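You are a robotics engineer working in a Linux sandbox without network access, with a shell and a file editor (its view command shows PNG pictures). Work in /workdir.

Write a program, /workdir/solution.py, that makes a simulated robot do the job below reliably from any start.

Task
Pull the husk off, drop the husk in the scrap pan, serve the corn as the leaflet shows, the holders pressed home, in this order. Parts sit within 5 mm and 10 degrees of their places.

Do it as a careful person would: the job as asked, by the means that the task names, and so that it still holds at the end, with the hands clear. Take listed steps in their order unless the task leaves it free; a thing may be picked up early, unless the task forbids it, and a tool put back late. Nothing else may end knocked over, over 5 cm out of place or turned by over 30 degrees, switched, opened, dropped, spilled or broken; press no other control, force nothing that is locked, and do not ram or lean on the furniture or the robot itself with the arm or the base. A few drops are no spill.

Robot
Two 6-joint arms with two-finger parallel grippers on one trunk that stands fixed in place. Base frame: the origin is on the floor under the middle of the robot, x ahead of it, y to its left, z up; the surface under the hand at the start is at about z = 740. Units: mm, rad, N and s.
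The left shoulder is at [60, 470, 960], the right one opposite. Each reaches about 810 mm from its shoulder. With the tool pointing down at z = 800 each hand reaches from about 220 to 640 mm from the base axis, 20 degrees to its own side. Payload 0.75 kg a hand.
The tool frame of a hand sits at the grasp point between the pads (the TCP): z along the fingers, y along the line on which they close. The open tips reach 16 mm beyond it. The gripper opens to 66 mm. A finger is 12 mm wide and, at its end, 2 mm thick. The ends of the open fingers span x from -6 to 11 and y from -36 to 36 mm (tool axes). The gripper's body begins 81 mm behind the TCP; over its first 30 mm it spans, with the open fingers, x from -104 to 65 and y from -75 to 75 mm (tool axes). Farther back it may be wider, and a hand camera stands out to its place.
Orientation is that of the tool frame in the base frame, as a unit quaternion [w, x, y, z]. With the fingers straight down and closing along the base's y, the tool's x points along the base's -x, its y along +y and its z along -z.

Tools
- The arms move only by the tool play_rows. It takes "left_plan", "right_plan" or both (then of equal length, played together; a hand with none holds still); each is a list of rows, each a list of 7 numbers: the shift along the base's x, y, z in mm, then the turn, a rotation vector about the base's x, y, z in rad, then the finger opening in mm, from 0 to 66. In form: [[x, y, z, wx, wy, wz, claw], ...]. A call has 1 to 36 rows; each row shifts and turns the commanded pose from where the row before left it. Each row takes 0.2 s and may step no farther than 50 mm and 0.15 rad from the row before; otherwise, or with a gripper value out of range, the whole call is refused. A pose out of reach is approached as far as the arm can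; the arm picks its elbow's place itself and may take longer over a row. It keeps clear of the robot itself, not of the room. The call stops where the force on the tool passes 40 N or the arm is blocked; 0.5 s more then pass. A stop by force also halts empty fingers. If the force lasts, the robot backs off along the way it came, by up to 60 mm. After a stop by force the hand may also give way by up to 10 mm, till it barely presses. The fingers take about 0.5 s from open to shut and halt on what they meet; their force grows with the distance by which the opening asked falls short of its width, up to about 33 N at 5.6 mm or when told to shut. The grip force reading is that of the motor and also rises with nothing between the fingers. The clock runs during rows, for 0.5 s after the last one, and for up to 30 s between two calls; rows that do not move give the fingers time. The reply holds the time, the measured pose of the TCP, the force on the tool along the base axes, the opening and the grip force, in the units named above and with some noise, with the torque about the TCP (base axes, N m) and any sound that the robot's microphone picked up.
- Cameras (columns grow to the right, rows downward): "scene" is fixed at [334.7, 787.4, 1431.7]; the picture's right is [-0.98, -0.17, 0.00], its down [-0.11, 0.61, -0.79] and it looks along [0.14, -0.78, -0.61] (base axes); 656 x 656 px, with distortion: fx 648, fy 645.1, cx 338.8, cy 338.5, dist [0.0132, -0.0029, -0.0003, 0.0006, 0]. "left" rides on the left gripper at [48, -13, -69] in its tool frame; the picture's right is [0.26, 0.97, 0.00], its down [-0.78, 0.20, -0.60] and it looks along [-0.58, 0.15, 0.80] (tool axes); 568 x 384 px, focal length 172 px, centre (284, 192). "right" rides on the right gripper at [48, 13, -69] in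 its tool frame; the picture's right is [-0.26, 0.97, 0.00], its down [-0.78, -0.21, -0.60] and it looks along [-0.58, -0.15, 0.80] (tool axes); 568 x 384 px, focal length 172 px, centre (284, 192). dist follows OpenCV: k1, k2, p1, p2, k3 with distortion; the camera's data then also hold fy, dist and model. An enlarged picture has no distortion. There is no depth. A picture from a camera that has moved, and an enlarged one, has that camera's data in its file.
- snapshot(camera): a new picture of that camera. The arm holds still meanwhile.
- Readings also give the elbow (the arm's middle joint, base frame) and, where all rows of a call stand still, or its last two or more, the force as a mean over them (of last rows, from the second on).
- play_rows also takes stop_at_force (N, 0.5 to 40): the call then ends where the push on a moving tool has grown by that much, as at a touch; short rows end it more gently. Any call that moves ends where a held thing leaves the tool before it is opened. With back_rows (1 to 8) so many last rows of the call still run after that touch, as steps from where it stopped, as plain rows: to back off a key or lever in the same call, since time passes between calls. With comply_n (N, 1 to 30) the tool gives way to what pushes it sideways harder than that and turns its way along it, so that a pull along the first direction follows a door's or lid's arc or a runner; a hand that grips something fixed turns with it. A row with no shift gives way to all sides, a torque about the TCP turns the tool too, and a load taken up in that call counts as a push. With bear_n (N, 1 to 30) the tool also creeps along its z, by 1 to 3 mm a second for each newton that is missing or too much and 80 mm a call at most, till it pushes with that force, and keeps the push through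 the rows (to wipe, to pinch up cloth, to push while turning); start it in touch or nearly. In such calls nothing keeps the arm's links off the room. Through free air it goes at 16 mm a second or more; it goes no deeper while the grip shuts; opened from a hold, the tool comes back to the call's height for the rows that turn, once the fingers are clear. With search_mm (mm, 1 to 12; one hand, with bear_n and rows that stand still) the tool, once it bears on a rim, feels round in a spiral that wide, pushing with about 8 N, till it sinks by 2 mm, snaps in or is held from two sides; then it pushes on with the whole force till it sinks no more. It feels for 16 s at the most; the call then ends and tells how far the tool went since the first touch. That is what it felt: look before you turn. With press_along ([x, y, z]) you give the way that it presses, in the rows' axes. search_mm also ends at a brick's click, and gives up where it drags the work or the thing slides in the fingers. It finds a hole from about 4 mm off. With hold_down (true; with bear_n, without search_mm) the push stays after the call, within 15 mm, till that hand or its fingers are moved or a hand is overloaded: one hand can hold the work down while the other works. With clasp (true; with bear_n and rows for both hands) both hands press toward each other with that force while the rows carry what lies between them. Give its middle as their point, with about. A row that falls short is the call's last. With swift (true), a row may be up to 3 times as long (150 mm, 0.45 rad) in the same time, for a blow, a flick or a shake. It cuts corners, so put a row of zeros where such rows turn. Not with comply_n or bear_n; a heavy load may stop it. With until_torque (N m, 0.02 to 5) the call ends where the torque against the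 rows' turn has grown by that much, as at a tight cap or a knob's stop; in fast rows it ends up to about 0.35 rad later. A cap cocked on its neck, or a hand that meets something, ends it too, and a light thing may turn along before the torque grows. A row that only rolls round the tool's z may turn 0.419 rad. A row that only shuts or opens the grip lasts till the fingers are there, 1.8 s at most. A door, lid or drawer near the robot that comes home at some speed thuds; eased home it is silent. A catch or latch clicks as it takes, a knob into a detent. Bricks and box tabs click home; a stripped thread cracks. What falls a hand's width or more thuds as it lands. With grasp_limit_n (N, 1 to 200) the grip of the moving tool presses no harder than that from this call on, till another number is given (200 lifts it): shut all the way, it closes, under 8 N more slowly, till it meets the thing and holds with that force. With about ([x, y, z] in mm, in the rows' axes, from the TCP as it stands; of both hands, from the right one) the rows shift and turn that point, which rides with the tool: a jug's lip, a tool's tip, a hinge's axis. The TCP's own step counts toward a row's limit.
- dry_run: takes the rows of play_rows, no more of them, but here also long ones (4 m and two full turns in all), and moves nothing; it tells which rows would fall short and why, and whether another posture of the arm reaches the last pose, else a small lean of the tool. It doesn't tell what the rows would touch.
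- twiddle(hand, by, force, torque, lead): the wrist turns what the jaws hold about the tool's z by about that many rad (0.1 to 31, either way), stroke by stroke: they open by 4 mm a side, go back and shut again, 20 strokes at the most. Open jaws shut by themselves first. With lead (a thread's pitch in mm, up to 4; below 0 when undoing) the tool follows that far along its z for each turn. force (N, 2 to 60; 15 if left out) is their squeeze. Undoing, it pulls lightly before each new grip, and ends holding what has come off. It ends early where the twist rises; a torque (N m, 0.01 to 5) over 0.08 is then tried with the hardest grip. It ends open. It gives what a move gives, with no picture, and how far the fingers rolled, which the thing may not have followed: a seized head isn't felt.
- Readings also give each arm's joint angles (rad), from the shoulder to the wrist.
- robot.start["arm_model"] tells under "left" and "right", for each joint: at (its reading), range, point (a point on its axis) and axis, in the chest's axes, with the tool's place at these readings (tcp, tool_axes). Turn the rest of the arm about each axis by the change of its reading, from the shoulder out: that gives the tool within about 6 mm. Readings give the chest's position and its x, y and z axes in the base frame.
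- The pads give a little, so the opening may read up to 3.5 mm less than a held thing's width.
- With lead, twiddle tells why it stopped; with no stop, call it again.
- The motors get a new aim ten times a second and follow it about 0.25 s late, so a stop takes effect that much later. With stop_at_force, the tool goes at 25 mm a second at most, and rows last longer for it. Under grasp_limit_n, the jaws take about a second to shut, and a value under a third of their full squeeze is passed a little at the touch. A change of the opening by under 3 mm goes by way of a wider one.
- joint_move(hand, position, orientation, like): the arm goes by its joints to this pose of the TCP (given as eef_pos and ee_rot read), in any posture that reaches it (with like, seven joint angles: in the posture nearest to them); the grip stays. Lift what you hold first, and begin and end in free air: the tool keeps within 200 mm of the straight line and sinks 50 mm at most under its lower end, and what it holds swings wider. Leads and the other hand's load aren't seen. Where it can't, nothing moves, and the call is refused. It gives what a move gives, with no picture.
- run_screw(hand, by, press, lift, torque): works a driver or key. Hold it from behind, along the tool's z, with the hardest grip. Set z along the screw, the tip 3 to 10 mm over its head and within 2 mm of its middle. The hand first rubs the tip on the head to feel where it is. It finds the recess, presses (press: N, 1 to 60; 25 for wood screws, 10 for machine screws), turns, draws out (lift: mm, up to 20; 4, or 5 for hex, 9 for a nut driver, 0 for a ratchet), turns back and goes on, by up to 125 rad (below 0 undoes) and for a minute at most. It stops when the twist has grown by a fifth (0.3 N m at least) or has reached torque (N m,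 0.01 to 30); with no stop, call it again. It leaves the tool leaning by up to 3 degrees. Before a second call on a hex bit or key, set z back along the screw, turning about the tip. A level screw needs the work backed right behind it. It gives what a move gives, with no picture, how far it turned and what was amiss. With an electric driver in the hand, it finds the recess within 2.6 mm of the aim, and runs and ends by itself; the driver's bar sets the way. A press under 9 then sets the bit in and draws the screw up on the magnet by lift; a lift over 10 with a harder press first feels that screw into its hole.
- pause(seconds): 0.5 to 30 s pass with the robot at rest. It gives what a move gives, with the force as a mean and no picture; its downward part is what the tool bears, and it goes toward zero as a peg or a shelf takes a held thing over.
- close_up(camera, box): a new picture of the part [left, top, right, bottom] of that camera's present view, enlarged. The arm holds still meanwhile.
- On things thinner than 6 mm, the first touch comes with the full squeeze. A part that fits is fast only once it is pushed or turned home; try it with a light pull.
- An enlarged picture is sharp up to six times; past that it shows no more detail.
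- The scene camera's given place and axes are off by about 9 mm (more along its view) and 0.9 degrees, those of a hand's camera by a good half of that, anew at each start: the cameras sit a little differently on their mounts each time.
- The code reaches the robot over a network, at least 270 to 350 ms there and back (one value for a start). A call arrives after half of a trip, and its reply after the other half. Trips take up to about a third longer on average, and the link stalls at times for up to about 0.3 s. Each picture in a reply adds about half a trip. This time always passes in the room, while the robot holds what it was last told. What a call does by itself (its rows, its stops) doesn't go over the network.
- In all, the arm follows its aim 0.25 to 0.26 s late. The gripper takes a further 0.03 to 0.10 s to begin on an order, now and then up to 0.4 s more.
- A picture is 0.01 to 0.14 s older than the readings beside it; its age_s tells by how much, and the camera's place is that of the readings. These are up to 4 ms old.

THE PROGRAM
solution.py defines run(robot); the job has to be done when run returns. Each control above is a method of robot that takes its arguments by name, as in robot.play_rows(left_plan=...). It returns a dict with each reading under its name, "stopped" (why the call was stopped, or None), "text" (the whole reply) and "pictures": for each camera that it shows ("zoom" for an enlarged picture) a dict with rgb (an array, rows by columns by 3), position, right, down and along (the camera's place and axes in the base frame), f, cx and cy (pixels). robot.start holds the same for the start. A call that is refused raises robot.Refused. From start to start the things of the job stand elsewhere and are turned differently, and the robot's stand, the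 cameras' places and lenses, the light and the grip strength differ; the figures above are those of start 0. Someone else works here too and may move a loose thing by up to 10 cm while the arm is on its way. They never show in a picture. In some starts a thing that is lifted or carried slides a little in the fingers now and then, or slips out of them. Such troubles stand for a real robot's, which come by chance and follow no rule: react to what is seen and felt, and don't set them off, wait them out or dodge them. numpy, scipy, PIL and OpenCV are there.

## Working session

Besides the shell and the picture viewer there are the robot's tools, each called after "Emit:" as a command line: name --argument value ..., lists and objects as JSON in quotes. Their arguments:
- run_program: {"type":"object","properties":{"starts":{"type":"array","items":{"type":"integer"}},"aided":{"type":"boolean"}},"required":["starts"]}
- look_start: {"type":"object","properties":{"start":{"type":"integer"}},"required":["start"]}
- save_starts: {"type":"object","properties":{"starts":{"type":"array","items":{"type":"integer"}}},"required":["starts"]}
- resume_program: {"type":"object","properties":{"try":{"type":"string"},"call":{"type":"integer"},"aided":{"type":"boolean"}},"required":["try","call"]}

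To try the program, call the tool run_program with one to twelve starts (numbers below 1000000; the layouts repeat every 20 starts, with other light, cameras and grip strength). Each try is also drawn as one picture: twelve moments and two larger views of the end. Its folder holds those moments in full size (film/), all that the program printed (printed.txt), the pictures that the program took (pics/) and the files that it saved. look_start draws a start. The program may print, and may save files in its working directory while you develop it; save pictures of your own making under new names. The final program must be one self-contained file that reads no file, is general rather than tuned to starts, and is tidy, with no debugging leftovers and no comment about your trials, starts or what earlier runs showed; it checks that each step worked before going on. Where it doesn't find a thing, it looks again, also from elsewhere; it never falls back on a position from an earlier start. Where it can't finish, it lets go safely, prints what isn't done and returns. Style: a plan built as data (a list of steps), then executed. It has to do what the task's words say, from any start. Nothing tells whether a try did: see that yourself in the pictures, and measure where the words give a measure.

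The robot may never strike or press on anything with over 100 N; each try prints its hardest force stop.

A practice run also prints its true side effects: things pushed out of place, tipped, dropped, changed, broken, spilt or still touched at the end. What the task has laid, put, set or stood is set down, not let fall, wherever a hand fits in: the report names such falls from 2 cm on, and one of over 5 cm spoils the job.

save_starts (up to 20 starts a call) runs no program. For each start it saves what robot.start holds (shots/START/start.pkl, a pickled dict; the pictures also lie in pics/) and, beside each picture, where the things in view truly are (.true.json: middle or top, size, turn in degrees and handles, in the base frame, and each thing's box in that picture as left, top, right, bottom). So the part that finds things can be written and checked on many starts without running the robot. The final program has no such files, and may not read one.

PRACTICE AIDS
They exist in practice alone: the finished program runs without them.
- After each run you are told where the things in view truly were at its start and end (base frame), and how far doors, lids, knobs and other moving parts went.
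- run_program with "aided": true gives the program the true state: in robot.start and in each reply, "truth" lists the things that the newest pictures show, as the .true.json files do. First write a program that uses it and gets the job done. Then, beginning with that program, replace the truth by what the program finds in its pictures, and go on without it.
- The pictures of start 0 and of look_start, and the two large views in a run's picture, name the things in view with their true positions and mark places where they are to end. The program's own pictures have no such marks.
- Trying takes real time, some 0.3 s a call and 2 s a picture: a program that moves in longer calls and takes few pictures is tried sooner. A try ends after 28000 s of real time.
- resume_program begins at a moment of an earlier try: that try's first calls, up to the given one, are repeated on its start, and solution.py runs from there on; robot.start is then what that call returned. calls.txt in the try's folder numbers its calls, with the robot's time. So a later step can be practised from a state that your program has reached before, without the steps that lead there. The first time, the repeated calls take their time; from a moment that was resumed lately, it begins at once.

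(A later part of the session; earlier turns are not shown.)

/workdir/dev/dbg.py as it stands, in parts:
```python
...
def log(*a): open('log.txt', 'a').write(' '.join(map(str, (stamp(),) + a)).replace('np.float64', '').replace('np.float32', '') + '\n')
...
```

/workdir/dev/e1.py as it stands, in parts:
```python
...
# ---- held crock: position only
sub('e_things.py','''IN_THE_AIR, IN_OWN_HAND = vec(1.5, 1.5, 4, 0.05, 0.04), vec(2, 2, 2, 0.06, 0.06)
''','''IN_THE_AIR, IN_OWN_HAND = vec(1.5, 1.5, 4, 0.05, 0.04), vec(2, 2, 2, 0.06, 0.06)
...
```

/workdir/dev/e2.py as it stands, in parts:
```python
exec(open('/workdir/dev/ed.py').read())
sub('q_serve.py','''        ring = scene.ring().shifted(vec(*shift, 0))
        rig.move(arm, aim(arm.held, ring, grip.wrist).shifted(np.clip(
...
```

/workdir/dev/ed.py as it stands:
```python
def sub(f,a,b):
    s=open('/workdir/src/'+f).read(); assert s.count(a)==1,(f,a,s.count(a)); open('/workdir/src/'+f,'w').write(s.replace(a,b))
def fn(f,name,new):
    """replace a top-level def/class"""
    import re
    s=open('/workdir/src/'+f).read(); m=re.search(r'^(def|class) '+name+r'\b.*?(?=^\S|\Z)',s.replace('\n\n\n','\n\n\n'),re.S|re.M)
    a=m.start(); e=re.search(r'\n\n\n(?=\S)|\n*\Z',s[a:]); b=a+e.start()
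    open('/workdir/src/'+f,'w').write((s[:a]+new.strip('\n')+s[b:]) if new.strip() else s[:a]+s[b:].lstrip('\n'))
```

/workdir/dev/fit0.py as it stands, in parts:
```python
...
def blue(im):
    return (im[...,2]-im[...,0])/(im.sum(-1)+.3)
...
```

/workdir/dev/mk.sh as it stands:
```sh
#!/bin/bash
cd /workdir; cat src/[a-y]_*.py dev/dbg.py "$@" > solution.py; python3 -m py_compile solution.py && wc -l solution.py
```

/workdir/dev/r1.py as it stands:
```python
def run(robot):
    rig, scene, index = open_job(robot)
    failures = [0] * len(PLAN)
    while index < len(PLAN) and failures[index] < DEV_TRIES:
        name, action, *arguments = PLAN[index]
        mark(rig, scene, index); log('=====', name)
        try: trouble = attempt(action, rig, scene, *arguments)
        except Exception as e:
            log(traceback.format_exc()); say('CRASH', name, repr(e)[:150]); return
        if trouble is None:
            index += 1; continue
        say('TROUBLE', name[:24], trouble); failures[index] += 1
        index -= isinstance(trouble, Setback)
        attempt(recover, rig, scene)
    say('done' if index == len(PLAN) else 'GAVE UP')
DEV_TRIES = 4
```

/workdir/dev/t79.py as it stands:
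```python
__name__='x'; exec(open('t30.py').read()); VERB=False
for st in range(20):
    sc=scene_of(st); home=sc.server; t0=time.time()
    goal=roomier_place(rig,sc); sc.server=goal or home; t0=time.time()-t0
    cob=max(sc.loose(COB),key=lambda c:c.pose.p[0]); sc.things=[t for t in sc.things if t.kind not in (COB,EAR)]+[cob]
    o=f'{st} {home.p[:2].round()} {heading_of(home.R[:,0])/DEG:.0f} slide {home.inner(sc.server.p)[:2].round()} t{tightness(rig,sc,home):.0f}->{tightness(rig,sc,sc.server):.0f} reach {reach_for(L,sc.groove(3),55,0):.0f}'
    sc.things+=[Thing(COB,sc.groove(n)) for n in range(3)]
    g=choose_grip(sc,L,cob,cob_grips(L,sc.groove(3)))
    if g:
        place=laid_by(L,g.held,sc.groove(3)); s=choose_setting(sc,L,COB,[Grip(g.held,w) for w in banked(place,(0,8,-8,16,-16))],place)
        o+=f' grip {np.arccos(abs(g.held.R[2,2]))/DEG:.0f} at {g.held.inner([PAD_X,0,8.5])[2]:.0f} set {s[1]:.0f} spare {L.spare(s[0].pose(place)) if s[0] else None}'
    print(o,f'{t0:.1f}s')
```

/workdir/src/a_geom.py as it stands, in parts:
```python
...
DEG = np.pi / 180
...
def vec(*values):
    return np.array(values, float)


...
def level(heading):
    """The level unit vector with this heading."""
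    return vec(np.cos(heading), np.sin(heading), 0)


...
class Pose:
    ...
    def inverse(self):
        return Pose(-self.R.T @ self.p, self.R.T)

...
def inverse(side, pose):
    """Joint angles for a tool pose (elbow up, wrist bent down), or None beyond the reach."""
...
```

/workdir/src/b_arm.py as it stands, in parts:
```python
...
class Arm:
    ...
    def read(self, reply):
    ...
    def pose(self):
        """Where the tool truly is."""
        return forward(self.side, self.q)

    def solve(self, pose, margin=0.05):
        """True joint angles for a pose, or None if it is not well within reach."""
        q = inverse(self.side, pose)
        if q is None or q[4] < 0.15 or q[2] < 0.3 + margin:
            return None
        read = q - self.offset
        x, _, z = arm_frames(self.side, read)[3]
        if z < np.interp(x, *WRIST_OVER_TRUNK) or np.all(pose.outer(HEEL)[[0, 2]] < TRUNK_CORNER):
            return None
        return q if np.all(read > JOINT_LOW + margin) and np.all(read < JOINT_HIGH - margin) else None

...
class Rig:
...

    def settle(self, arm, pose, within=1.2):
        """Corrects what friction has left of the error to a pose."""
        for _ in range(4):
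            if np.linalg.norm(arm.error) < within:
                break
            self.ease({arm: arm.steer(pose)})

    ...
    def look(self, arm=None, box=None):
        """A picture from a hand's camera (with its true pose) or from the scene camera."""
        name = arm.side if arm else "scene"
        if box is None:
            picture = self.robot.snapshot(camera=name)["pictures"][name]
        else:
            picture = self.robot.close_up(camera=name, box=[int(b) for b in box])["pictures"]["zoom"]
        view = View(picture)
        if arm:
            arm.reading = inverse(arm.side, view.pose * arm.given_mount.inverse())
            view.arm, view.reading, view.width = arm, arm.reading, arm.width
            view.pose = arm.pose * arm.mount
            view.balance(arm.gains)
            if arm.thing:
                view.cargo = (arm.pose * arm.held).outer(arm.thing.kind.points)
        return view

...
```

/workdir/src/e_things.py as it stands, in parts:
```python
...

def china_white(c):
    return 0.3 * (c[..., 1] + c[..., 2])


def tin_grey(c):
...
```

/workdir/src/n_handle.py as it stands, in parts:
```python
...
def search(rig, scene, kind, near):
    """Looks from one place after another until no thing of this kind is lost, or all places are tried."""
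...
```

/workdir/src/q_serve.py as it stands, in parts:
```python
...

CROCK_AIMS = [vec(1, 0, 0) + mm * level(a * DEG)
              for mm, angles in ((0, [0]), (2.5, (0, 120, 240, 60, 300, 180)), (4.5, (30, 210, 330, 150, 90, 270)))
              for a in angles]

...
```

View /workdir/dev/m1.png

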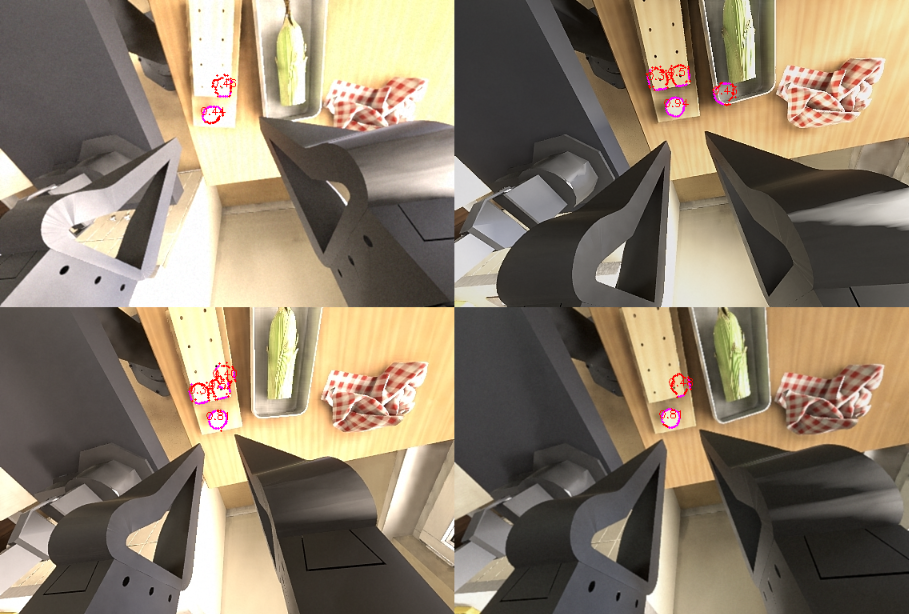

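```bash
cd /workdir; cat > /tmp/e4.py <<'EOF'
exec(open('/workdir/dev/ed.py').read())
fn('e_things.py','china_white','''def china_white(c):
    """Brightness; in glare, only white has all of its blue."""
    return 0.3 * (c[..., 1] + c[..., 2]) + 1.5 * np.clip(c.min(-1) - 0.9, 0, 0.1)
''')
sub('b_arm.py','''            arm.reading = inverse(arm.side, view.pose * arm.given_mount.inverse())
''','''            reading = inverse(arm.side, view.pose * arm.given_mount.inverse())
            arm.reading = arm.reading if reading is None else reading
''')
sub('b_arm.py','q[2] < 0.3 + margin','q[2] < 0.37 + margin')
sub('b_arm.py','''    def settle(self, arm, pose, within=1.2):
        """Corrects what friction has left of the error to a pose."""
        for _ in range(4):
''','''    def settle(self, arm, pose):
        """Corrects what friction has left of the error to a pose."""
        for within in (1.5, 1.5, 1.7, 2, 2.4, 2.8):
''')
sub('q_serve.py','''CROCK_AIMS = [vec(1, 0, 0) + mm * level(a * DEG)
              for mm, angles in ((0, [0]), (2.5, (0, 120, 240, 60, 300, 180)), (4.5, (30, 210, 330, 150, 90, 270)))
              for a in angles]''','''CROCK_AIMS = [vec(-0.4, 0, 0) + mm * level(a * DEG)
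              for mm, angles in ((0, [0]), (2.2, (240, 120, 0, 180, 300, 60)), (4.3, (210, 30, 150, 330, 270, 90)))
              for a in angles]''')
EOF
python3 /tmp/e4.py; grep -n "settle(" src/*.py; cd dev; python3 t79.py | cut -c1-110; cat ../src/m_survey.py
```

```text
src/b_arm.py:271:    def settle(self, arm, pose):
src/n_handle.py:279:        rig.settle(arm, grip.pose(thing.pose))
src/q_serve.py:79:        rig.settle(arm, on_lip().shifted(12 * UP))
0 [456. -31.] 3 slide [-12.  36.] t4220->0 reach 28 grip 62 at 0 set 53 spare 16 1.7s
1 [455.  10.] -4 slide [-12.  12.] t197->0 reach 20 grip 62 at 0 set 53 spare 12 1.7s
2 [433.   5.] 2 slide [0. 0.] t0->0 reach 30 grip 62 at 0 set 53 spare 22 2.4s
3 [455.  18.] -10 slide [-24.   4.] t427->0 reach 18 grip 62 at 0 set 53 spare 10 1.7s
4 [441. -19.] 8 slide [-12.  24.] t1932->0 reach 30 grip 62 at 0 set 53 spare 30 2.3s
5 [441.  15.] 9 slide [ 0. 12.] t263->0 reach 30 grip 62 at 0 set 53 spare 30 2.0s
6 [438.   8.] 5 slide [0. 0.] t1->1 reach 30 grip 62 at 0 set 53 spare 26 2.2s
7 [451.  12.] 15 slide [0. 0.] t0->0 reach 30 grip 62 at 0 set 53 spare 30 1.9s
8 [440.   9.] -9 slide [-12.   8.] t195->0 reach 18 grip 62 at 0 set 53 spare 10 2.2s
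9 [460.  -1.] -5 slide [-24.  20.] t1261->1 reach 22 grip 62 at 0 set 53 spare 14 1.5s
10 [439.   8.] 7 slide [0. 8.] t279->2 reach 30 grip 62 at 0 set 53 spare 30 2.1s
11 [448. -32.] 2 slide [-12.  32.] t5199->0 reach 28 grip 62 at 0 set 53 spare 18 1.8s
12 [455.  15.] 4 slide [-0.  8.] t268->2 reach 30 grip 62 at 0 set 53 spare 20 1.7s
13 [447. -18.] -2 slide [-12.  32.] t4635->1 reach 26 grip 62 at 0 set 53 spare 18 1.9s
14 [448. -14.] -1 slide [-12.  20.] t1137->1 reach 24 grip 62 at 0 set 53 spare 14 1.8s
15 [462. -30.] -4 slide [-24.  32.] t4574->55 reach 12 grip 55 at 0 set 81 spare 12 1.5s
16 [445.  13.] -1 slide [0. 0.] t5->5 reach 22 grip 62 at 0 set 53 spare 12 2.1s
17 [449. -27.] 3 slide [ 0. 36.] t4391->0 reach 26 grip 62 at 0 set 53 spare 16 2.2s
18 [454. -13.] -3 slide [-12.  36.] t4561->0 reach 24 grip 62 at 0 set 53 spare 14 1.9s
19 [442. -17.] -6 slide [-12.  28.] t1567->1 reach 18 grip 62 at 0 set 53 spare 10 2.3s


# ---------------------------------------------------------------- getting ready

WOOD = vec(1.135, 1, 0.815)      # the table's hue in a balanced picture


def viewpoint(arm, target, heading, lean, roll, distance):
    """A pose that has the target in the free part of the hand's picture; angles in degrees, as for the right hand."""
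    m = INWARD[arm.side]
    R = tool_axes(m * heading * DEG, lean * DEG) @ rot_z(m * roll * DEG)
    sight = R @ arm.mount.R @ unit(vec(0, -0.35, 1))
    return arm.raised(Pose(target - distance * sight - R @ arm.mount.p, R))


def first_sight(rig, arm, server):
    """Looks over the middle of the table until the server is seen."""
    spots = [vec(440, y, TABLE) for y in (0, -90, 90, 0)]
    for target, distance in zip(([server.p] if server else []) + spots, (300, 300, 330, 330, 380)):
        rig.go(arm, viewpoint(arm, target, 90, 35, 0, distance))
        fit = seek_server(rig.look(arm))
        if fit:
            return fit.server
    raise Trouble("the server was not found")


def find_mount(rig, arm, server):
    for shift in (-45, -20, -70):
        above = server.outer([shift, -10 * INWARD[arm.side], 120])
        rig.go(arm, arm.raised(Pose(above, tool_axes(INWARD[arm.side] * 90 * DEG, 35 * DEG))))
        mount = calibrate_mount(rig.look(arm, (194, 100, 374, 222)))
        if mount:
            return mount
    raise Trouble(f"the {arm.side} camera does not see its fingers")


def white_balance(views, server):
    """The gains that give the wood round the server the same hue for every camera."""
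    points = np.array([(x, y, 0) for x in range(-150, 200, 4) for y in range(-130, 131, 4)])
    points = server.outer(points[box_distance(points[:, :2], vec(PLATE_X, PLATE_Y)) > 12])
    colours = np.vstack([view.sample(view.image, view.project(points))[view.shows(view.project(points))]
                         for view in views])
    wood = colours[(blueness(colours) < -0.045) & (colours.max(1) < 0.98) & (colours.min(1) > 0.3)]
    return WOOD / np.median(wood / wood[:, 1:2], 0)


def calibrate(rig):
    """Measures the joint offsets and camera mounts of both arms against the server, and returns its pose."""
    server, sightings = None, []
    for arm in rig.arms:
        server = first_sight(rig, arm, server)
        arm.mount = find_mount(rig, arm, server)
        for angles in ((90, 30, -10, 260), (110, 55, -60, 270), (-30, 40, 90, 270), (30, 40, 0, 270)):
            rig.go(arm, viewpoint(arm, server.p, *angles))
            view = rig.look(arm)
            fit = seek_server(view, server)
            if fit:
                sightings.append((view, fit))
        rig.park(arm)
    while all(sum(view.arm is arm for view, _ in sightings) >= 3 for arm in rig.arms):
        server, errors, misses = adjust_arms(sightings, server)
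        log("calibration", misses.max().round(2), min(round(float(f.share), 2) for _, f in sightings), len(misses))
        if misses.max() < 1.3:
            for arm in rig.arms:
                arm.offset, arm.mount = errors[arm][:6], arm.mount.nudged(errors[arm][6:])
                arm.gains = arm.gains * white_balance([view for view, _ in sightings if view.arm is arm], server)
            return server
        del sightings[misses.argmax()]
    raise Trouble("the views of the server do not agree")
```

```bash
cd /workdir; grep "] held " runs/02[4-9]*/log.txt runs/031*/log.txt | python3 -c "
import sys,re,numpy as np,collections
D=collections.defaultdict(list)
for l in sys.stdin:
    m=re.search(r'runs/(\S+)/log.txt:\[(\d+)s.*held (\w+) (\S+) \(?([\d.]+)\)? \[(.*)\] (\S+)',l)
    if not m: continue
    e=np.array(m[6].split(),float); D[m[3]].append(np.linalg.norm(e))
    if np.linalg.norm(e)>(7.5 if m[3]=='holder' else 4.5) or float(m[5])<0.4: print(m[1],m[2],m[3],m[4],m[5],e,m[7])
for k,v in D.items(): print(k,len(v),np.percentile(v,[50,90,99]).round(1))
" | tail -50; grep -l "slipped out" runs/*/log.txt
```

```text
024_start47 379 holder v054 0.89 [ 2.7 -2.3 -9.4] 84.0
026_start40 895 crock v111 0.64 [ 4.8  0.5 -0.3] 16.0
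026_start41 467 cob v050 0.71 [-3.8 -1.6  5.6] 59.0
026_start47 300 holder v032 0.85 [ 2.7 -1.5 -9.5] 74.0
026_start47 658 cob v088 0.7 [-1.  -3.3  3. ] 114.0
026_start47 754 holder v094 0.72 [ 4.4 -1.  -7.3] 75.0
026_start47 1051 crock v136 0.67 [ 5.6 -1.7 -2.4] 14.0
026_start51 809 crock v104 0.68 [ 6.1 -0.2 -1.5] 15.0
027_start60 196 cob v025 0.92 [ 0.1 -1.5  4.7] 59.0
027_start64 716 cob v085 0.9 [-7.   0.7 -2.7] 61.0
029_start72 649 cob v082 0.75 [-0.9 -0.4  5.6] 64.0
031_start81 483 holder v053 0.79 [ 3.6  0.1 -6.7] 70.0
031_start81 552 cob v066 0.87 [-0.3  0.5  5.6] 60.0
031_start85 216 cob v028 0.8 [-1.3 -1.1  6. ] 63.0
cob 131 [1.6 2.7 6.7]
holder 516 [1.2 5.1 7.3]
crock 65 [1.  2.5 6.3]
runs/026_start58/log.txt
```

```bash
cd /workdir; grep "^\[" runs/026_start58/log.txt | grep -B9 -A14 "TROUBLE.*slipped out" | cut -c1-140 | head -50
```

```text
[235s #114] server v026 0.73 193 [-0.8  0.7  0.4  0.   0.3 -0. ]
[235s #115] see cob v027 [(0.94)] [-0.8 -3.1  0.1]
[235s #115] cob off [ 1.1 -1. ] -3.6343264140690863
[235s #115] ===== press the holders of cob 1 home
[242s #118] see holder v028 [(0.51), (0.5), (0.54)] [-0.3 -0.3 -0. ]
[248s #121] shut right holder 14.9 [-0.4 -0.1 -1.2]
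[260s #125] see holder v029 [(0.68)] [ 1.  -0.   0.3]
[273s #130] shut left holder 16.0 [ 0.5 -1.1 -0.2]
[280s #132] Traceback (most recent call last):
[280s #132] TROUBLE press the holders of cob the holder slipped out of the left hand
[283s #134] ===== press the holders of cob 1 home
[294s #137] search holder v030 [(0.46), (0.53), (0.01), (0.61), (0.25), (0.2), (0.29), (0.17), (0.03)]
[294s #138] confirm holder 0.65 [423.1 131.7 750. ] [-1.   0.1 -0. ]
[298s #140] see holder v032 [(0.51), (0.51), (0.62)] [ 0.1 -1.1 -0. ]
[310s #147] shut right holder 14.9 [-0.3 -1.  -0.9]
[325s #152] see holder v033 [(0.63)] [ 0.8 -0.2  0.9]
[333s #154] shut left holder 16.8 [ 0.2 -1.1  0.5]
[344s #158] see holder v034 [(0.55), (0.55), (0.26)] [ 1.9 -0.6 -0. ]
[356s #163] shut right holder 14.7 [ 0.6  0.7 -0.5]
[366s #166] held holder v035 0.82 [ 1.4 -1.3 -3.4] 74.0
[366s #166] wrist [ 0.  0. 57.] [18.8 -1.3  9.9]
[374s #169] held holder v036 0.73 [ 1.3  0.8 -3. ] 70.0
[374s #169] wrist [ 0.  0. 57.] [23.1  0.8 11.5]
[376s #171] held holder v037 0.78 [-0.1  0.1  0. ] 74.0
```

```bash
cd /workdir; dev/mk.sh dev/r1.py
```

```text
2603 solution.py
```

Emit:
run_program --starts '[102,103,104,106,107,109,110,112,114,115,117,118]' --aided true

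```text
start 102: the program ran to its end; ended at 854 s after 458 calls; force stops 0; side effects: none; picture: runs/032_start102/film.png
truly, at the start (base frame, mm): husk middle [330.0, 315.0, 778.0], turned -91.0 degrees; scrap pan inside top [524.0, -285.0, 744.0], turned 92.0 degrees; corn server middle [433.0, 5.0, 749.0], turned -88.0 degrees; trimmed cob middle [330.0, 248.0, 778.0], turned 91.0 degrees; trimmed cob middle [407.0, 257.0, 774.0], turned -95.0 degrees; trimmed cob middle [484.0, 257.0, 774.0], turned -95.0 degrees; trimmed cob middle [561.0, 257.0, 774.0], turned -96.0 degrees; butter crock middle [368.0, -376.0, 770.0], turned -89.0 degrees; corn holder middle [340.0, -173.0, 786.0], turned -89.0 degrees; corn holder middle [341.0, -219.0, 786.0], turned -89.0 degrees; corn holder middle [341.0, -265.0, 786.0], turned -89.0 degrees; corn holder middle [342.0, -311.0, 786.0], turned -89.0 degrees; corn holder middle [388.0, -172.0, 786.0], turned -89.0 degrees; corn holder middle [389.0, -218.0, 786.0], turned -89.0 degrees; corn holder middle [389.0, -264.0, 786.0], turned -89.0 degrees; corn holder middle [390.0, -310.0, 786.0], turned -89.0 degrees
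truly, at the end (base frame, mm): husk middle [522.0, -280.0, 771.0], turned 4.0 degrees; scrap pan inside top [524.0, -285.0, 744.0], turned 92.0 degrees; corn server middle [433.0, 5.0, 749.0], turned -88.0 degrees; trimmed cob middle [306.0, 0.0, 770.0], turned -114.0 degrees; trimmed cob middle [371.0, 3.0, 770.0], turned -114.0 degrees; trimmed cob middle [434.0, 2.0, 770.0], turned -113.0 degrees; trimmed cob middle [498.0, 9.0, 770.0], turned -178.0 degrees; butter crock middle [567.0, 12.0, 766.0], turned -64.0 degrees; corn holder middle [311.0, -85.0, 770.0], turned -177.0 degrees; corn holder middle [375.0, -82.0, 770.0], turned -177.0 degrees; corn holder middle [438.0, -83.0, 770.0], turned -178.0 degrees; corn holder middle [502.0, -76.0, 770.0], turned -177.0 degrees; corn holder middle [302.0, 85.0, 770.0], turned -2.0 degrees; corn holder middle [367.0, 88.0, 770.0], turned 2.0 degrees; corn holder middle [431.0, 87.0, 770.0], turned -100.0 degrees; corn holder middle [495.0, 94.0, 770.0], turned 3.0 degrees
[854s #458] done

start 103: the program ran to its end; ended at 952 s after 500 calls; force stops 0; side effects: none; picture: runs/032_start103/film.png
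truly, at the start (base frame, mm): husk middle [330.0, 315.0, 778.0], turned -91.0 degrees; scrap pan inside top [530.0, -290.0, 744.0], turned 90.0 degrees; corn server middle [455.0, 18.0, 749.0], turned -100.0 degrees; trimmed cob middle [330.0, 248.0, 778.0], turned 91.0 degrees; trimmed cob middle [407.0, 257.0, 774.0], turned -95.0 degrees; trimmed cob middle [484.0, 257.0, 774.0], turned -95.0 degrees; trimmed cob middle [561.0, 257.0, 774.0], turned -96.0 degrees; butter crock middle [374.0, -391.0, 770.0], turned -94.0 degrees; corn holder middle [362.0, -187.0, 786.0], turned -94.0 degrees; corn holder middle [360.0, -233.0, 786.0], turned -94.0 degrees; corn holder middle [357.0, -278.0, 786.0], turned -94.0 degrees; corn holder middle [354.0, -324.0, 786.0], turned -94.0 degrees; corn holder middle [410.0, -190.0, 786.0], turned -94.0 degrees; corn holder middle [408.0, -236.0, 786.0], turned -94.0 degrees; corn holder middle [405.0, -281.0, 786.0], turned -94.0 degrees; corn holder middle [402.0, -327.0, 786.0], turned -94.0 degrees
truly, at the end (base frame, mm): husk middle [529.0, -285.0, 771.0], turned 89.0 degrees; scrap pan inside top [530.0, -290.0, 744.0], turned 90.0 degrees; corn server middle [436.0, 28.0, 749.0], turned -98.0 degrees; trimmed cob middle [311.0, 45.0, 771.0], turned -8.0 degrees; trimmed cob middle [375.0, 37.0, 770.0], turned -124.0 degrees; trimmed cob middle [439.0, 28.0, 770.0], turned -9.0 degrees; trimmed cob middle [501.0, 19.0, 770.0], turned -8.0 degrees; butter crock middle [567.0, 8.0, 766.0], turned -94.0 degrees; corn holder middle [299.0, -39.0, 770.0], turned 172.0 degrees; corn holder middle [362.0, -47.0, 770.0], turned 172.0 degrees; corn holder middle [425.0, -56.0, 770.0], turned 171.0 degrees; corn holder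 middle [489.0, -65.0, 770.0], turned 172.0 degrees; corn holder middle [324.0, 130.0, 770.0], turned 172.0 degrees; corn holder middle [387.0, 121.0, 770.0], turned -11.0 degrees; corn holder middle [452.0, 112.0, 770.0], turned -10.0 degrees; corn holder middle [513.0, 103.0, 770.0], turned -7.0 degrees
[952s #500] done

start 104: the program ran to its end; ended at 934 s after 487 calls; force stops 0; side effects: none; picture: runs/032_start104/film.png
truly, at the start (base frame, mm): husk middle [326.0, 312.0, 778.0], turned -88.0 degrees; scrap pan inside top [521.0, -291.0, 744.0], turned 94.0 degrees; corn server middle [441.0, -19.0, 749.0], turned -82.0 degrees; trimmed cob middle [330.0, 245.0, 778.0], turned 94.0 degrees; trimmed cob middle [406.0, 258.0, 774.0], turned -92.0 degrees; trimmed cob middle [483.0, 262.0, 774.0], turned -92.0 degrees; trimmed cob middle [560.0, 266.0, 774.0], turned -93.0 degrees; butter crock middle [365.0, -388.0, 770.0], turned -90.0 degrees; corn holder middle [341.0, -185.0, 786.0], turned -90.0 degrees; corn holder middle [341.0, -231.0, 786.0], turned -90.0 degrees; corn holder middle [341.0, -277.0, 786.0], turned -90.0 degrees; corn holder middle [341.0, -323.0, 786.0], turned -90.0 degrees; corn holder middle [389.0, -185.0, 786.0], turned -90.0 degrees; corn holder middle [389.0, -231.0, 786.0], turned -90.0 degrees; corn holder middle [389.0, -277.0, 786.0], turned -90.0 degrees; corn holder middle [389.0, -323.0, 786.0], turned -90.0 degrees
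truly, at the end (base frame, mm): husk middle [522.0, -287.0, 771.0], turned 6.0 degrees; scrap pan inside top [521.0, -291.0, 744.0], turned 94.0 degrees; corn server middle [434.0, 2.0, 749.0], turned -82.0 degrees; trimmed cob middle [309.0, -14.0, 771.0], turned 8.0 degrees; trimmed cob middle [373.0, -8.0, 770.0], turned -108.0 degrees; trimmed cob middle [436.0, 2.0, 770.0], turned -24.0 degrees; trimmed cob middle [500.0, 11.0, 770.0], turned -109.0 degrees; butter crock middle [567.0, 19.0, 766.0], turned -85.0 degrees; corn holder middle [321.0, -99.0, 770.0], turned -172.0 degrees; corn holder middle [385.0, -92.0, 770.0], turned -172.0 degrees; corn holder middle [446.0, -82.0, 770.0], turned -173.0 degrees; corn holder middle [512.0, -73.0, 770.0], turned -172.0 degrees; corn holder middle [297.0, 70.0, 770.0], turned -168.0 degrees; corn holder middle [361.0, 76.0, 770.0], turned 8.0 degrees; corn holder middle [489.0, 95.0, 770.0], turned 8.0 degrees; holder board middle [365.0, -290.0, 758.0], turned -90.0 degrees
[934s #487] done

start 106: the program ran to its end; ended at 816 s after 457 calls; force stops 0; side effects: none; picture: runs/032_start106/film.png
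truly, at the start (base frame, mm): husk middle [330.0, 315.0, 778.0], turned -91.0 degrees; scrap pan inside top [530.0, -290.0, 744.0], turned 90.0 degrees; corn server middle [438.0, 8.0, 749.0], turned -85.0 degrees; trimmed cob middle [330.0, 248.0, 778.0], turned 90.0 degrees; trimmed cob middle [407.0, 257.0, 774.0], turned -96.0 degrees; trimmed cob middle [484.0, 257.0, 774.0], turned -96.0 degrees; trimmed cob middle [561.0, 256.0, 774.0], turned -96.0 degrees; butter crock middle [355.0, -386.0, 770.0], turned -99.0 degrees; corn holder middle [363.0, -182.0, 786.0], turned -99.0 degrees; corn holder middle [356.0, -228.0, 786.0], turned -99.0 degrees; corn holder middle [348.0, -273.0, 786.0], turned -99.0 degrees; corn holder middle [341.0, -319.0, 786.0], turned -99.0 degrees; corn holder middle [410.0, -190.0, 786.0], turned -99.0 degrees; corn holder middle [403.0, -235.0, 786.0], turned -99.0 degrees; corn holder middle [396.0, -281.0, 786.0], turned -99.0 degrees; corn holder middle [389.0, -326.0, 786.0], turned -99.0 degrees
truly, at the end (base frame, mm): husk middle [528.0, -287.0, 771.0], turned 91.0 degrees; scrap pan inside top [530.0, -290.0, 744.0], turned 90.0 degrees; corn server middle [438.0, 8.0, 749.0], turned -85.0 degrees; trimmed cob middle [314.0, -4.0, 771.0], turned 6.0 degrees; trimmed cob middle [377.0, 1.0, 770.0], turned 6.0 degrees; trimmed cob middle [440.0, 8.0, 770.0], turned 5.0 degrees; trimmed cob middle [504.0, 13.0, 770.0], turned 6.0 degrees; butter crock middle [571.0, 19.0, 766.0], turned -91.0 degrees; corn holder middle [323.0, -88.0, 770.0], turned -174.0 degrees; corn holder middle [386.0, -84.0, 770.0], turned -174.0 degrees; corn holder middle [448.0, -76.0, 770.0], turned -175.0 degrees; corn holder middle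 [513.0, -71.0, 770.0], turned -174.0 degrees; corn holder middle [304.0, 81.0, 770.0], turned -25.0 degrees; corn holder middle [368.0, 85.0, 770.0], turned 6.0 degrees; corn holder middle [432.0, 93.0, 770.0], turned -164.0 degrees; corn holder middle [495.0, 98.0, 770.0], turned 7.0 degrees
[816s #457] done

start 107: the program ran to its end; ended at 946 s after 523 calls; force stops 0; side effects: none; picture: runs/032_start107/film.png
truly, at the start (base frame, mm): husk middle [330.0, 315.0, 778.0], turned -91.0 degrees; scrap pan inside top [528.0, -280.0, 744.0], turned 89.0 degrees; corn server middle [451.0, 12.0, 749.0], turned -75.0 degrees; trimmed cob middle [330.0, 248.0, 778.0], turned 91.0 degrees; trimmed cob middle [407.0, 257.0, 774.0], turned -95.0 degrees; trimmed cob middle [484.0, 257.0, 774.0], turned -95.0 degrees; trimmed cob middle [561.0, 257.0, 774.0], turned -96.0 degrees; butter crock middle [353.0, -391.0, 770.0], turned -94.0 degrees; corn holder middle [344.0, -187.0, 786.0], turned -94.0 degrees; corn holder middle [341.0, -233.0, 786.0], turned -94.0 degrees; corn holder middle [337.0, -279.0, 786.0], turned -94.0 degrees; corn holder middle [334.0, -325.0, 786.0], turned -94.0 degrees; corn holder middle [392.0, -191.0, 786.0], turned -94.0 degrees; corn holder middle [389.0, -237.0, 786.0], turned -94.0 degrees; corn holder middle [385.0, -282.0, 786.0], turned -94.0 degrees; corn holder middle [382.0, -328.0, 786.0], turned -94.0 degrees
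truly, at the end (base frame, mm): husk middle [523.0, -276.0, 771.0], turned 2.0 degrees; scrap pan inside top [528.0, -280.0, 744.0], turned 89.0 degrees; corn server middle [452.0, 12.0, 749.0], turned -75.0 degrees; trimmed cob middle [330.0, -21.0, 771.0], turned 15.0 degrees; trimmed cob middle [392.0, -5.0, 770.0], turned 1.0 degrees; trimmed cob middle [454.0, 12.0, 771.0], turned 15.0 degrees; trimmed cob middle [516.0, 29.0, 771.0], turned 14.0 degrees; butter crock middle [582.0, 46.0, 766.0], turned 36.0 degrees; corn holder middle [413.0, -87.0, 770.0], turned -166.0 degrees; corn holder middle [537.0, -53.0, 771.0], turned -166.0 degrees; corn holder middle [308.0, 61.0, 770.0], turned -164.0 degrees; corn holder middle [432.0, 94.0, 771.0], turned -160.0 degrees; holder board middle [360.0, -294.0, 758.0], turned -94.0 degrees; cob board middle [445.0, 295.0, 748.0], turned -90.0 degrees; scrap pan middle [528.0, -280.0, 765.0], turned -91.0 degrees
[886s #496] TROUBLE set the butter crock in  something is in the way of the crock
[946s #523] done

start 109: the program ran to its end; ended at 922 s after 515 calls; force stops 0; side effects: none; picture: runs/032_start109/film.png
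truly, at the start (base frame, mm): husk middle [333.0, 333.0, 778.0], turned -93.0 degrees; scrap pan inside top [525.0, -280.0, 744.0], turned 96.0 degrees; corn server middle [460.0, -1.0, 749.0], turned -95.0 degrees; trimmed cob middle [331.0, 266.0, 778.0], turned 89.0 degrees; trimmed cob middle [408.0, 273.0, 774.0], turned -97.0 degrees; trimmed cob middle [485.0, 270.0, 774.0], turned -97.0 degrees; trimmed cob middle [562.0, 268.0, 774.0], turned -97.0 degrees; butter crock middle [365.0, -388.0, 770.0], turned -90.0 degrees; corn holder middle [341.0, -185.0, 786.0], turned -90.0 degrees; corn holder middle [341.0, -231.0, 786.0], turned -90.0 degrees; corn holder middle [341.0, -277.0, 786.0], turned -90.0 degrees; corn holder middle [341.0, -323.0, 786.0], turned -90.0 degrees; corn holder middle [389.0, -185.0, 786.0], turned -90.0 degrees; corn holder middle [389.0, -231.0, 786.0], turned -90.0 degrees; corn holder middle [389.0, -277.0, 786.0], turned -90.0 degrees; corn holder middle [389.0, -323.0, 786.0], turned -90.0 degrees
truly, at the end (base frame, mm): husk middle [523.0, -276.0, 771.0], turned 28.0 degrees; scrap pan inside top [525.0, -280.0, 744.0], turned 96.0 degrees; corn server middle [440.0, 27.0, 749.0], turned -94.0 degrees; trimmed cob middle [314.0, 37.0, 770.0], turned -120.0 degrees; trimmed cob middle [378.0, 29.0, 771.0], turned -5.0 degrees; trimmed cob middle [441.0, 27.0, 770.0], turned -4.0 degrees; trimmed cob middle [505.0, 21.0, 771.0], turned -4.0 degrees; butter crock middle [572.0, 19.0, 766.0], turned -61.0 degrees; corn holder middle [307.0, -48.0, 770.0], turned 175.0 degrees; corn holder middle [371.0, -55.0, 770.0], turned 175.0 degrees; corn holder middle [435.0, -58.0, 770.0], turned 176.0 degrees; corn holder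 middle [499.0, -64.0, 771.0], turned 176.0 degrees; corn holder middle [321.0, 122.0, 770.0], turned -9.0 degrees; corn holder middle [385.0, 114.0, 770.0], turned -11.0 degrees; corn holder middle [447.0, 112.0, 770.0], turned -5.0 degrees; corn holder middle [512.0, 107.0, 771.0], turned 174.0 degrees
[922s #515] done

start 110: the program ran to its end; ended at 894 s after 465 calls; force stops 0; side effects: none; picture: runs/032_start110/film.png
truly, at the start (base frame, mm): husk middle [332.0, 328.0, 778.0], turned -94.0 degrees; scrap pan inside top [527.0, -266.0, 744.0], turned 96.0 degrees; corn server middle [439.0, 7.0, 749.0], turned -83.0 degrees; trimmed cob middle [329.0, 262.0, 778.0], turned 88.0 degrees; trimmed cob middle [406.0, 267.0, 774.0], turned -98.0 degrees; trimmed cob middle [483.0, 263.0, 774.0], turned -98.0 degrees; trimmed cob middle [560.0, 259.0, 774.0], turned -98.0 degrees; butter crock middle [358.0, -390.0, 770.0], turned -93.0 degrees; corn holder middle [345.0, -186.0, 786.0], turned -93.0 degrees; corn holder middle [343.0, -232.0, 786.0], turned -93.0 degrees; corn holder middle [340.0, -278.0, 786.0], turned -93.0 degrees; corn holder middle [338.0, -324.0, 786.0], turned -93.0 degrees; corn holder middle [393.0, -189.0, 786.0], turned -93.0 degrees; corn holder middle [391.0, -235.0, 786.0], turned -93.0 degrees; corn holder middle [388.0, -281.0, 786.0], turned -93.0 degrees; corn holder middle [386.0, -327.0, 786.0], turned -93.0 degrees
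truly, at the end (base frame, mm): husk middle [525.0, -260.0, 771.0], turned 8.0 degrees; scrap pan inside top [527.0, -266.0, 744.0], turned 96.0 degrees; corn server middle [436.0, 14.0, 749.0], turned -82.0 degrees; trimmed cob middle [311.0, -4.0, 770.0], turned 8.0 degrees; trimmed cob middle [375.0, 3.0, 770.0], turned 8.0 degrees; trimmed cob middle [438.0, 13.0, 770.0], turned 8.0 degrees; trimmed cob middle [503.0, 22.0, 771.0], turned 7.0 degrees; butter crock middle [569.0, 30.0, 766.0], turned 13.0 degrees; corn holder middle [513.0, -63.0, 771.0], turned -173.0 degrees; corn holder middle [299.0, 81.0, 770.0], turned 6.0 degrees; corn holder middle [426.0, 97.0, 770.0], turned -1.0 degrees; corn holder middle [492.0, 106.0, 771.0], turned -128.0 degrees; holder board middle [364.0, -292.0, 758.0], turned -93.0 degrees; cob board middle [446.0, 303.0, 748.0], turned -93.0 degrees; scrap pan middle [527.0, -266.0, 765.0], turned -84.0 degrees
[894s #465] done

start 112: the program ran to its end; ended at 897 s after 469 calls; force stops 0; side effects: none; picture: runs/032_start112/film.png
truly, at the start (base frame, mm): husk middle [330.0, 315.0, 778.0], turned -91.0 degrees; scrap pan inside top [530.0, -263.0, 744.0], turned 92.0 degrees; corn server middle [455.0, 15.0, 749.0], turned -86.0 degrees; trimmed cob middle [330.0, 248.0, 778.0], turned 91.0 degrees; trimmed cob middle [407.0, 257.0, 774.0], turned -95.0 degrees; trimmed cob middle [484.0, 257.0, 774.0], turned -95.0 degrees; trimmed cob middle [561.0, 257.0, 774.0], turned -96.0 degrees; butter crock middle [366.0, -378.0, 770.0], turned -95.0 degrees; corn holder middle [361.0, -174.0, 786.0], turned -95.0 degrees; corn holder middle [357.0, -219.0, 786.0], turned -95.0 degrees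; corn holder middle [352.0, -265.0, 786.0], turned -95.0 degrees; corn holder middle [348.0, -311.0, 786.0], turned -95.0 degrees; corn holder middle [408.0, -178.0, 786.0], turned -95.0 degrees; corn holder middle [404.0, -224.0, 786.0], turned -95.0 degrees; corn holder middle [400.0, -270.0, 786.0], turned -95.0 degrees; corn holder middle [396.0, -315.0, 786.0], turned -95.0 degrees
truly, at the end (base frame, mm): husk middle [528.0, -258.0, 771.0], turned 1.0 degrees; scrap pan inside top [530.0, -263.0, 744.0], turned 92.0 degrees; corn server middle [451.0, 24.0, 749.0], turned -86.0 degrees; trimmed cob middle [325.0, 15.0, 770.0], turned -112.0 degrees; trimmed cob middle [390.0, 18.0, 771.0], turned -176.0 degrees; trimmed cob middle [452.0, 25.0, 770.0], turned 5.0 degrees; trimmed cob middle [516.0, 28.0, 770.0], turned 4.0 degrees; butter crock middle [585.0, 32.0, 766.0], turned 11.0 degrees; corn holder middle [331.0, -70.0, 770.0], turned -176.0 degrees; corn holder middle [397.0, -67.0, 770.0], turned -176.0 degrees; corn holder middle [459.0, -60.0, 770.0], turned -176.0 degrees; corn holder middle [522.0, -57.0, 770.0], turned -176.0 degrees; corn holder middle [318.0, 99.0, 770.0], turned 1.0 degrees; corn holder middle [383.0, 103.0, 770.0], turned 4.0 degrees; corn holder middle [446.0, 110.0, 770.0], turned 1.0 degrees; corn holder middle [510.0, 113.0, 770.0], turned 7.0 degrees
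[897s #469] done

start 114: the program ran to its end; ended at 915 s after 493 calls; force stops 0; side effects: none; picture: runs/032_start114/film.png
truly, at the start (base frame, mm): husk middle [330.0, 315.0, 778.0], turned -91.0 degrees; scrap pan inside top [521.0, -287.0, 744.0], turned 93.0 degrees; corn server middle [448.0, -14.0, 749.0], turned -91.0 degrees; trimmed cob middle [330.0, 248.0, 778.0], turned 91.0 degrees; trimmed cob middle [407.0, 257.0, 774.0], turned -95.0 degrees; trimmed cob middle [484.0, 257.0, 774.0], turned -95.0 degrees; trimmed cob middle [561.0, 257.0, 774.0], turned -96.0 degrees; butter crock middle [358.0, -384.0, 770.0], turned -93.0 degrees; corn holder middle [346.0, -180.0, 786.0], turned -93.0 degrees; corn holder middle [343.0, -226.0, 786.0], turned -93.0 degrees; corn holder middle [340.0, -272.0, 786.0], turned -93.0 degrees; corn holder middle [338.0, -318.0, 786.0], turned -93.0 degrees; corn holder middle [393.0, -183.0, 786.0], turned -93.0 degrees; corn holder middle [391.0, -229.0, 786.0], turned -93.0 degrees; corn holder middle [388.0, -275.0, 786.0], turned -93.0 degrees; corn holder middle [386.0, -320.0, 786.0], turned -93.0 degrees
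truly, at the end (base frame, mm): husk middle [520.0, -282.0, 771.0], turned 6.0 degrees; scrap pan inside top [521.0, -287.0, 744.0], turned 93.0 degrees; corn server middle [435.0, 6.0, 749.0], turned -91.0 degrees; trimmed cob middle [309.0, 8.0, 770.0], turned -117.0 degrees; trimmed cob middle [373.0, 7.0, 771.0], turned 0.0 degrees; trimmed cob middle [436.0, 7.0, 770.0], turned -1.0 degrees; trimmed cob middle [503.0, 5.0, 770.0], turned 0.0 degrees; butter crock middle [569.0, 4.0, 766.0], turned -108.0 degrees; corn holder middle [308.0, -77.0, 770.0], turned 179.0 degrees; corn holder middle [372.0, -78.0, 770.0], turned 180.0 degrees; corn holder middle [436.0, -78.0, 770.0], turned 179.0 degrees; corn holder middle [502.0, -80.0, 770.0], turned 180.0 degrees; corn holder middle [437.0, 92.0, 770.0], turned 180.0 degrees; corn holder middle [504.0, 90.0, 770.0], turned 1.0 degrees; holder board middle [365.0, -286.0, 758.0], turned -93.0 degrees; cob board middle [445.0, 295.0, 748.0], turned -90.0 degrees
[914s #493] done

start 115: the program ran to its end; ended at 872 s after 486 calls; force stops 0; side effects: none; picture: runs/032_start115/film.png
truly, at the start (base frame, mm): husk middle [330.0, 315.0, 778.0], turned -91.0 degrees; scrap pan inside top [530.0, -290.0, 744.0], turned 90.0 degrees; corn server middle [462.0, -30.0, 749.0], turned -94.0 degrees; trimmed cob middle [330.0, 248.0, 778.0], turned 91.0 degrees; trimmed cob middle [407.0, 257.0, 774.0], turned -95.0 degrees; trimmed cob middle [484.0, 257.0, 774.0], turned -95.0 degrees; trimmed cob middle [561.0, 257.0, 774.0], turned -96.0 degrees; butter crock middle [365.0, -388.0, 770.0], turned -90.0 degrees; corn holder middle [341.0, -185.0, 786.0], turned -90.0 degrees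; corn holder middle [341.0, -231.0, 786.0], turned -90.0 degrees; corn holder middle [341.0, -277.0, 786.0], turned -90.0 degrees; corn holder middle [341.0, -323.0, 786.0], turned -90.0 degrees; corn holder middle [389.0, -185.0, 786.0], turned -90.0 degrees; corn holder middle [389.0, -231.0, 786.0], turned -90.0 degrees; corn holder middle [389.0, -277.0, 786.0], turned -90.0 degrees; corn holder middle [389.0, -323.0, 786.0], turned -90.0 degrees
truly, at the end (base frame, mm): husk middle [529.0, -282.0, 771.0], turned 2.0 degrees; scrap pan inside top [530.0, -290.0, 744.0], turned 90.0 degrees; corn server middle [440.0, 4.0, 749.0], turned -93.0 degrees; trimmed cob middle [314.0, 13.0, 770.0], turned -3.0 degrees; trimmed cob middle [379.0, 8.0, 770.0], turned -121.0 degrees; trimmed cob middle [443.0, 5.0, 770.0], turned -3.0 degrees; trimmed cob middle [507.0, 0.0, 770.0], turned -2.0 degrees; butter crock middle [574.0, -2.0, 766.0], turned -73.0 degrees; corn holder middle [309.0, -72.0, 770.0], turned 177.0 degrees; corn holder middle [375.0, -77.0, 770.0], turned 177.0 degrees; corn holder middle [438.0, -80.0, 770.0], turned 177.0 degrees; corn holder middle [504.0, -85.0, 770.0], turned 178.0 degrees; corn holder middle [319.0, 98.0, 770.0], turned -162.0 degrees; corn holder middle [447.0, 90.0, 770.0], turned 178.0 degrees; corn holder middle [510.0, 85.0, 770.0], turned 153.0 degrees; holder board middle [365.0, -291.0, 758.0], turned -90.0 degrees
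[872s #486] done

start 117: the program ran to its end; ended at 895 s after 483 calls; force stops 0; side effects: none; picture: runs/032_start117/film.png
truly, at the start (base frame, mm): husk middle [330.0, 315.0, 778.0], turned -91.0 degrees; scrap pan inside top [535.0, -284.0, 744.0], turned 88.0 degrees; corn server middle [449.0, -27.0, 749.0], turned -87.0 degrees; trimmed cob middle [330.0, 248.0, 778.0], turned 91.0 degrees; trimmed cob middle [407.0, 257.0, 774.0], turned -95.0 degrees; trimmed cob middle [484.0, 257.0, 774.0], turned -95.0 degrees; trimmed cob middle [561.0, 257.0, 774.0], turned -96.0 degrees; butter crock middle [365.0, -388.0, 770.0], turned -90.0 degrees; corn holder middle [341.0, -185.0, 786.0], turned -90.0 degrees; corn holder middle [341.0, -231.0, 786.0], turned -90.0 degrees; corn holder middle [341.0, -277.0, 786.0], turned -90.0 degrees; corn holder middle [341.0, -323.0, 786.0], turned -90.0 degrees; corn holder middle [389.0, -185.0, 786.0], turned -90.0 degrees; corn holder middle [389.0, -231.0, 786.0], turned -90.0 degrees; corn holder middle [389.0, -277.0, 786.0], turned -90.0 degrees; corn holder middle [389.0, -323.0, 786.0], turned -90.0 degrees
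truly, at the end (base frame, mm): husk middle [533.0, -279.0, 771.0], turned 1.0 degrees; scrap pan inside top [535.0, -284.0, 744.0], turned 88.0 degrees; corn server middle [443.0, 5.0, 749.0], turned -88.0 degrees; trimmed cob middle [317.0, 0.0, 770.0], turned -1.0 degrees; trimmed cob middle [381.0, 3.0, 771.0], turned -178.0 degrees; trimmed cob middle [445.0, 4.0, 770.0], turned 2.0 degrees; trimmed cob middle [509.0, 5.0, 770.0], turned 2.0 degrees; butter crock middle [576.0, 11.0, 766.0], turned -72.0 degrees; corn holder middle [320.0, -85.0, 770.0], turned -178.0 degrees; corn holder middle [384.0, -82.0, 770.0], turned -178.0 degrees; corn holder middle [448.0, -81.0, 770.0], turned -178.0 degrees; corn holder middle [512.0, -80.0, 770.0], turned -177.0 degrees; corn holder middle [313.0, 85.0, 770.0], turned -176.0 degrees; corn holder middle [379.0, 88.0, 770.0], turned -7.0 degrees; corn holder middle [441.0, 89.0, 770.0], turned -9.0 degrees; corn holder middle [505.0, 90.0, 770.0], turned 6.0 degrees
[895s #483] done

start 118: the program ran to its end; ended at 1019 s after 601 calls; force stops 0; side effects: none; picture: runs/032_start118/film.png
truly, at the start (base frame, mm): husk middle [330.0, 315.0, 778.0], turned -91.0 degrees; scrap pan inside top [515.0, -273.0, 744.0], turned 91.0 degrees; corn server middle [454.0, -13.0, 749.0], turned -93.0 degrees; trimmed cob middle [330.0, 248.0, 778.0], turned 91.0 degrees; trimmed cob middle [407.0, 257.0, 774.0], turned -95.0 degrees; trimmed cob middle [484.0, 257.0, 774.0], turned -95.0 degrees; trimmed cob middle [561.0, 257.0, 774.0], turned -96.0 degrees; butter crock middle [360.0, -371.0, 770.0], turned -91.0 degrees; corn holder middle [340.0, -167.0, 786.0], turned -91.0 degrees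; corn holder middle [339.0, -213.0, 786.0], turned -91.0 degrees; corn holder middle [338.0, -259.0, 786.0], turned -91.0 degrees; corn holder middle [337.0, -305.0, 786.0], turned -91.0 degrees; corn holder middle [388.0, -168.0, 786.0], turned -91.0 degrees; corn holder middle [387.0, -214.0, 786.0], turned -91.0 degrees; corn holder middle [386.0, -260.0, 786.0], turned -91.0 degrees; corn holder middle [385.0, -306.0, 786.0], turned -91.0 degrees
truly, at the end (base frame, mm): husk middle [511.0, -266.0, 771.0], turned 180.0 degrees; scrap pan inside top [514.0, -273.0, 744.0], turned 91.0 degrees; corn server middle [441.0, 21.0, 749.0], turned -94.0 degrees; trimmed cob middle [315.0, 29.0, 771.0], turned 176.0 degrees; trimmed cob middle [379.0, 26.0, 770.0], turned -4.0 degrees; trimmed cob middle [443.0, 22.0, 770.0], turned -4.0 degrees; trimmed cob middle [509.0, 16.0, 771.0], turned -3.0 degrees; butter crock middle [575.0, 11.0, 766.0], turned -30.0 degrees; corn holder middle [310.0, -56.0, 770.0], turned 176.0 degrees; corn holder middle [373.0, -59.0, 770.0], turned 176.0 degrees; corn holder middle [437.0, -63.0, 770.0], turned 176.0 degrees; corn holder middle [504.0, -69.0, 770.0], turned 176.0 degrees; corn holder middle [448.0, 106.0, 770.0], turned 177.0 degrees; corn holder middle [514.0, 101.0, 771.0], turned 177.0 degrees; holder board middle [362.0, -273.0, 758.0], turned -91.0 degrees; cob board middle [445.0, 295.0, 748.0], turned -90.0 degrees
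[219s #110] TROUBLE press the holders of cob the holders do not stand as they did
[746s #453] TROUBLE press the holders of cob the holder is not where it was
[1019s #601] done
```

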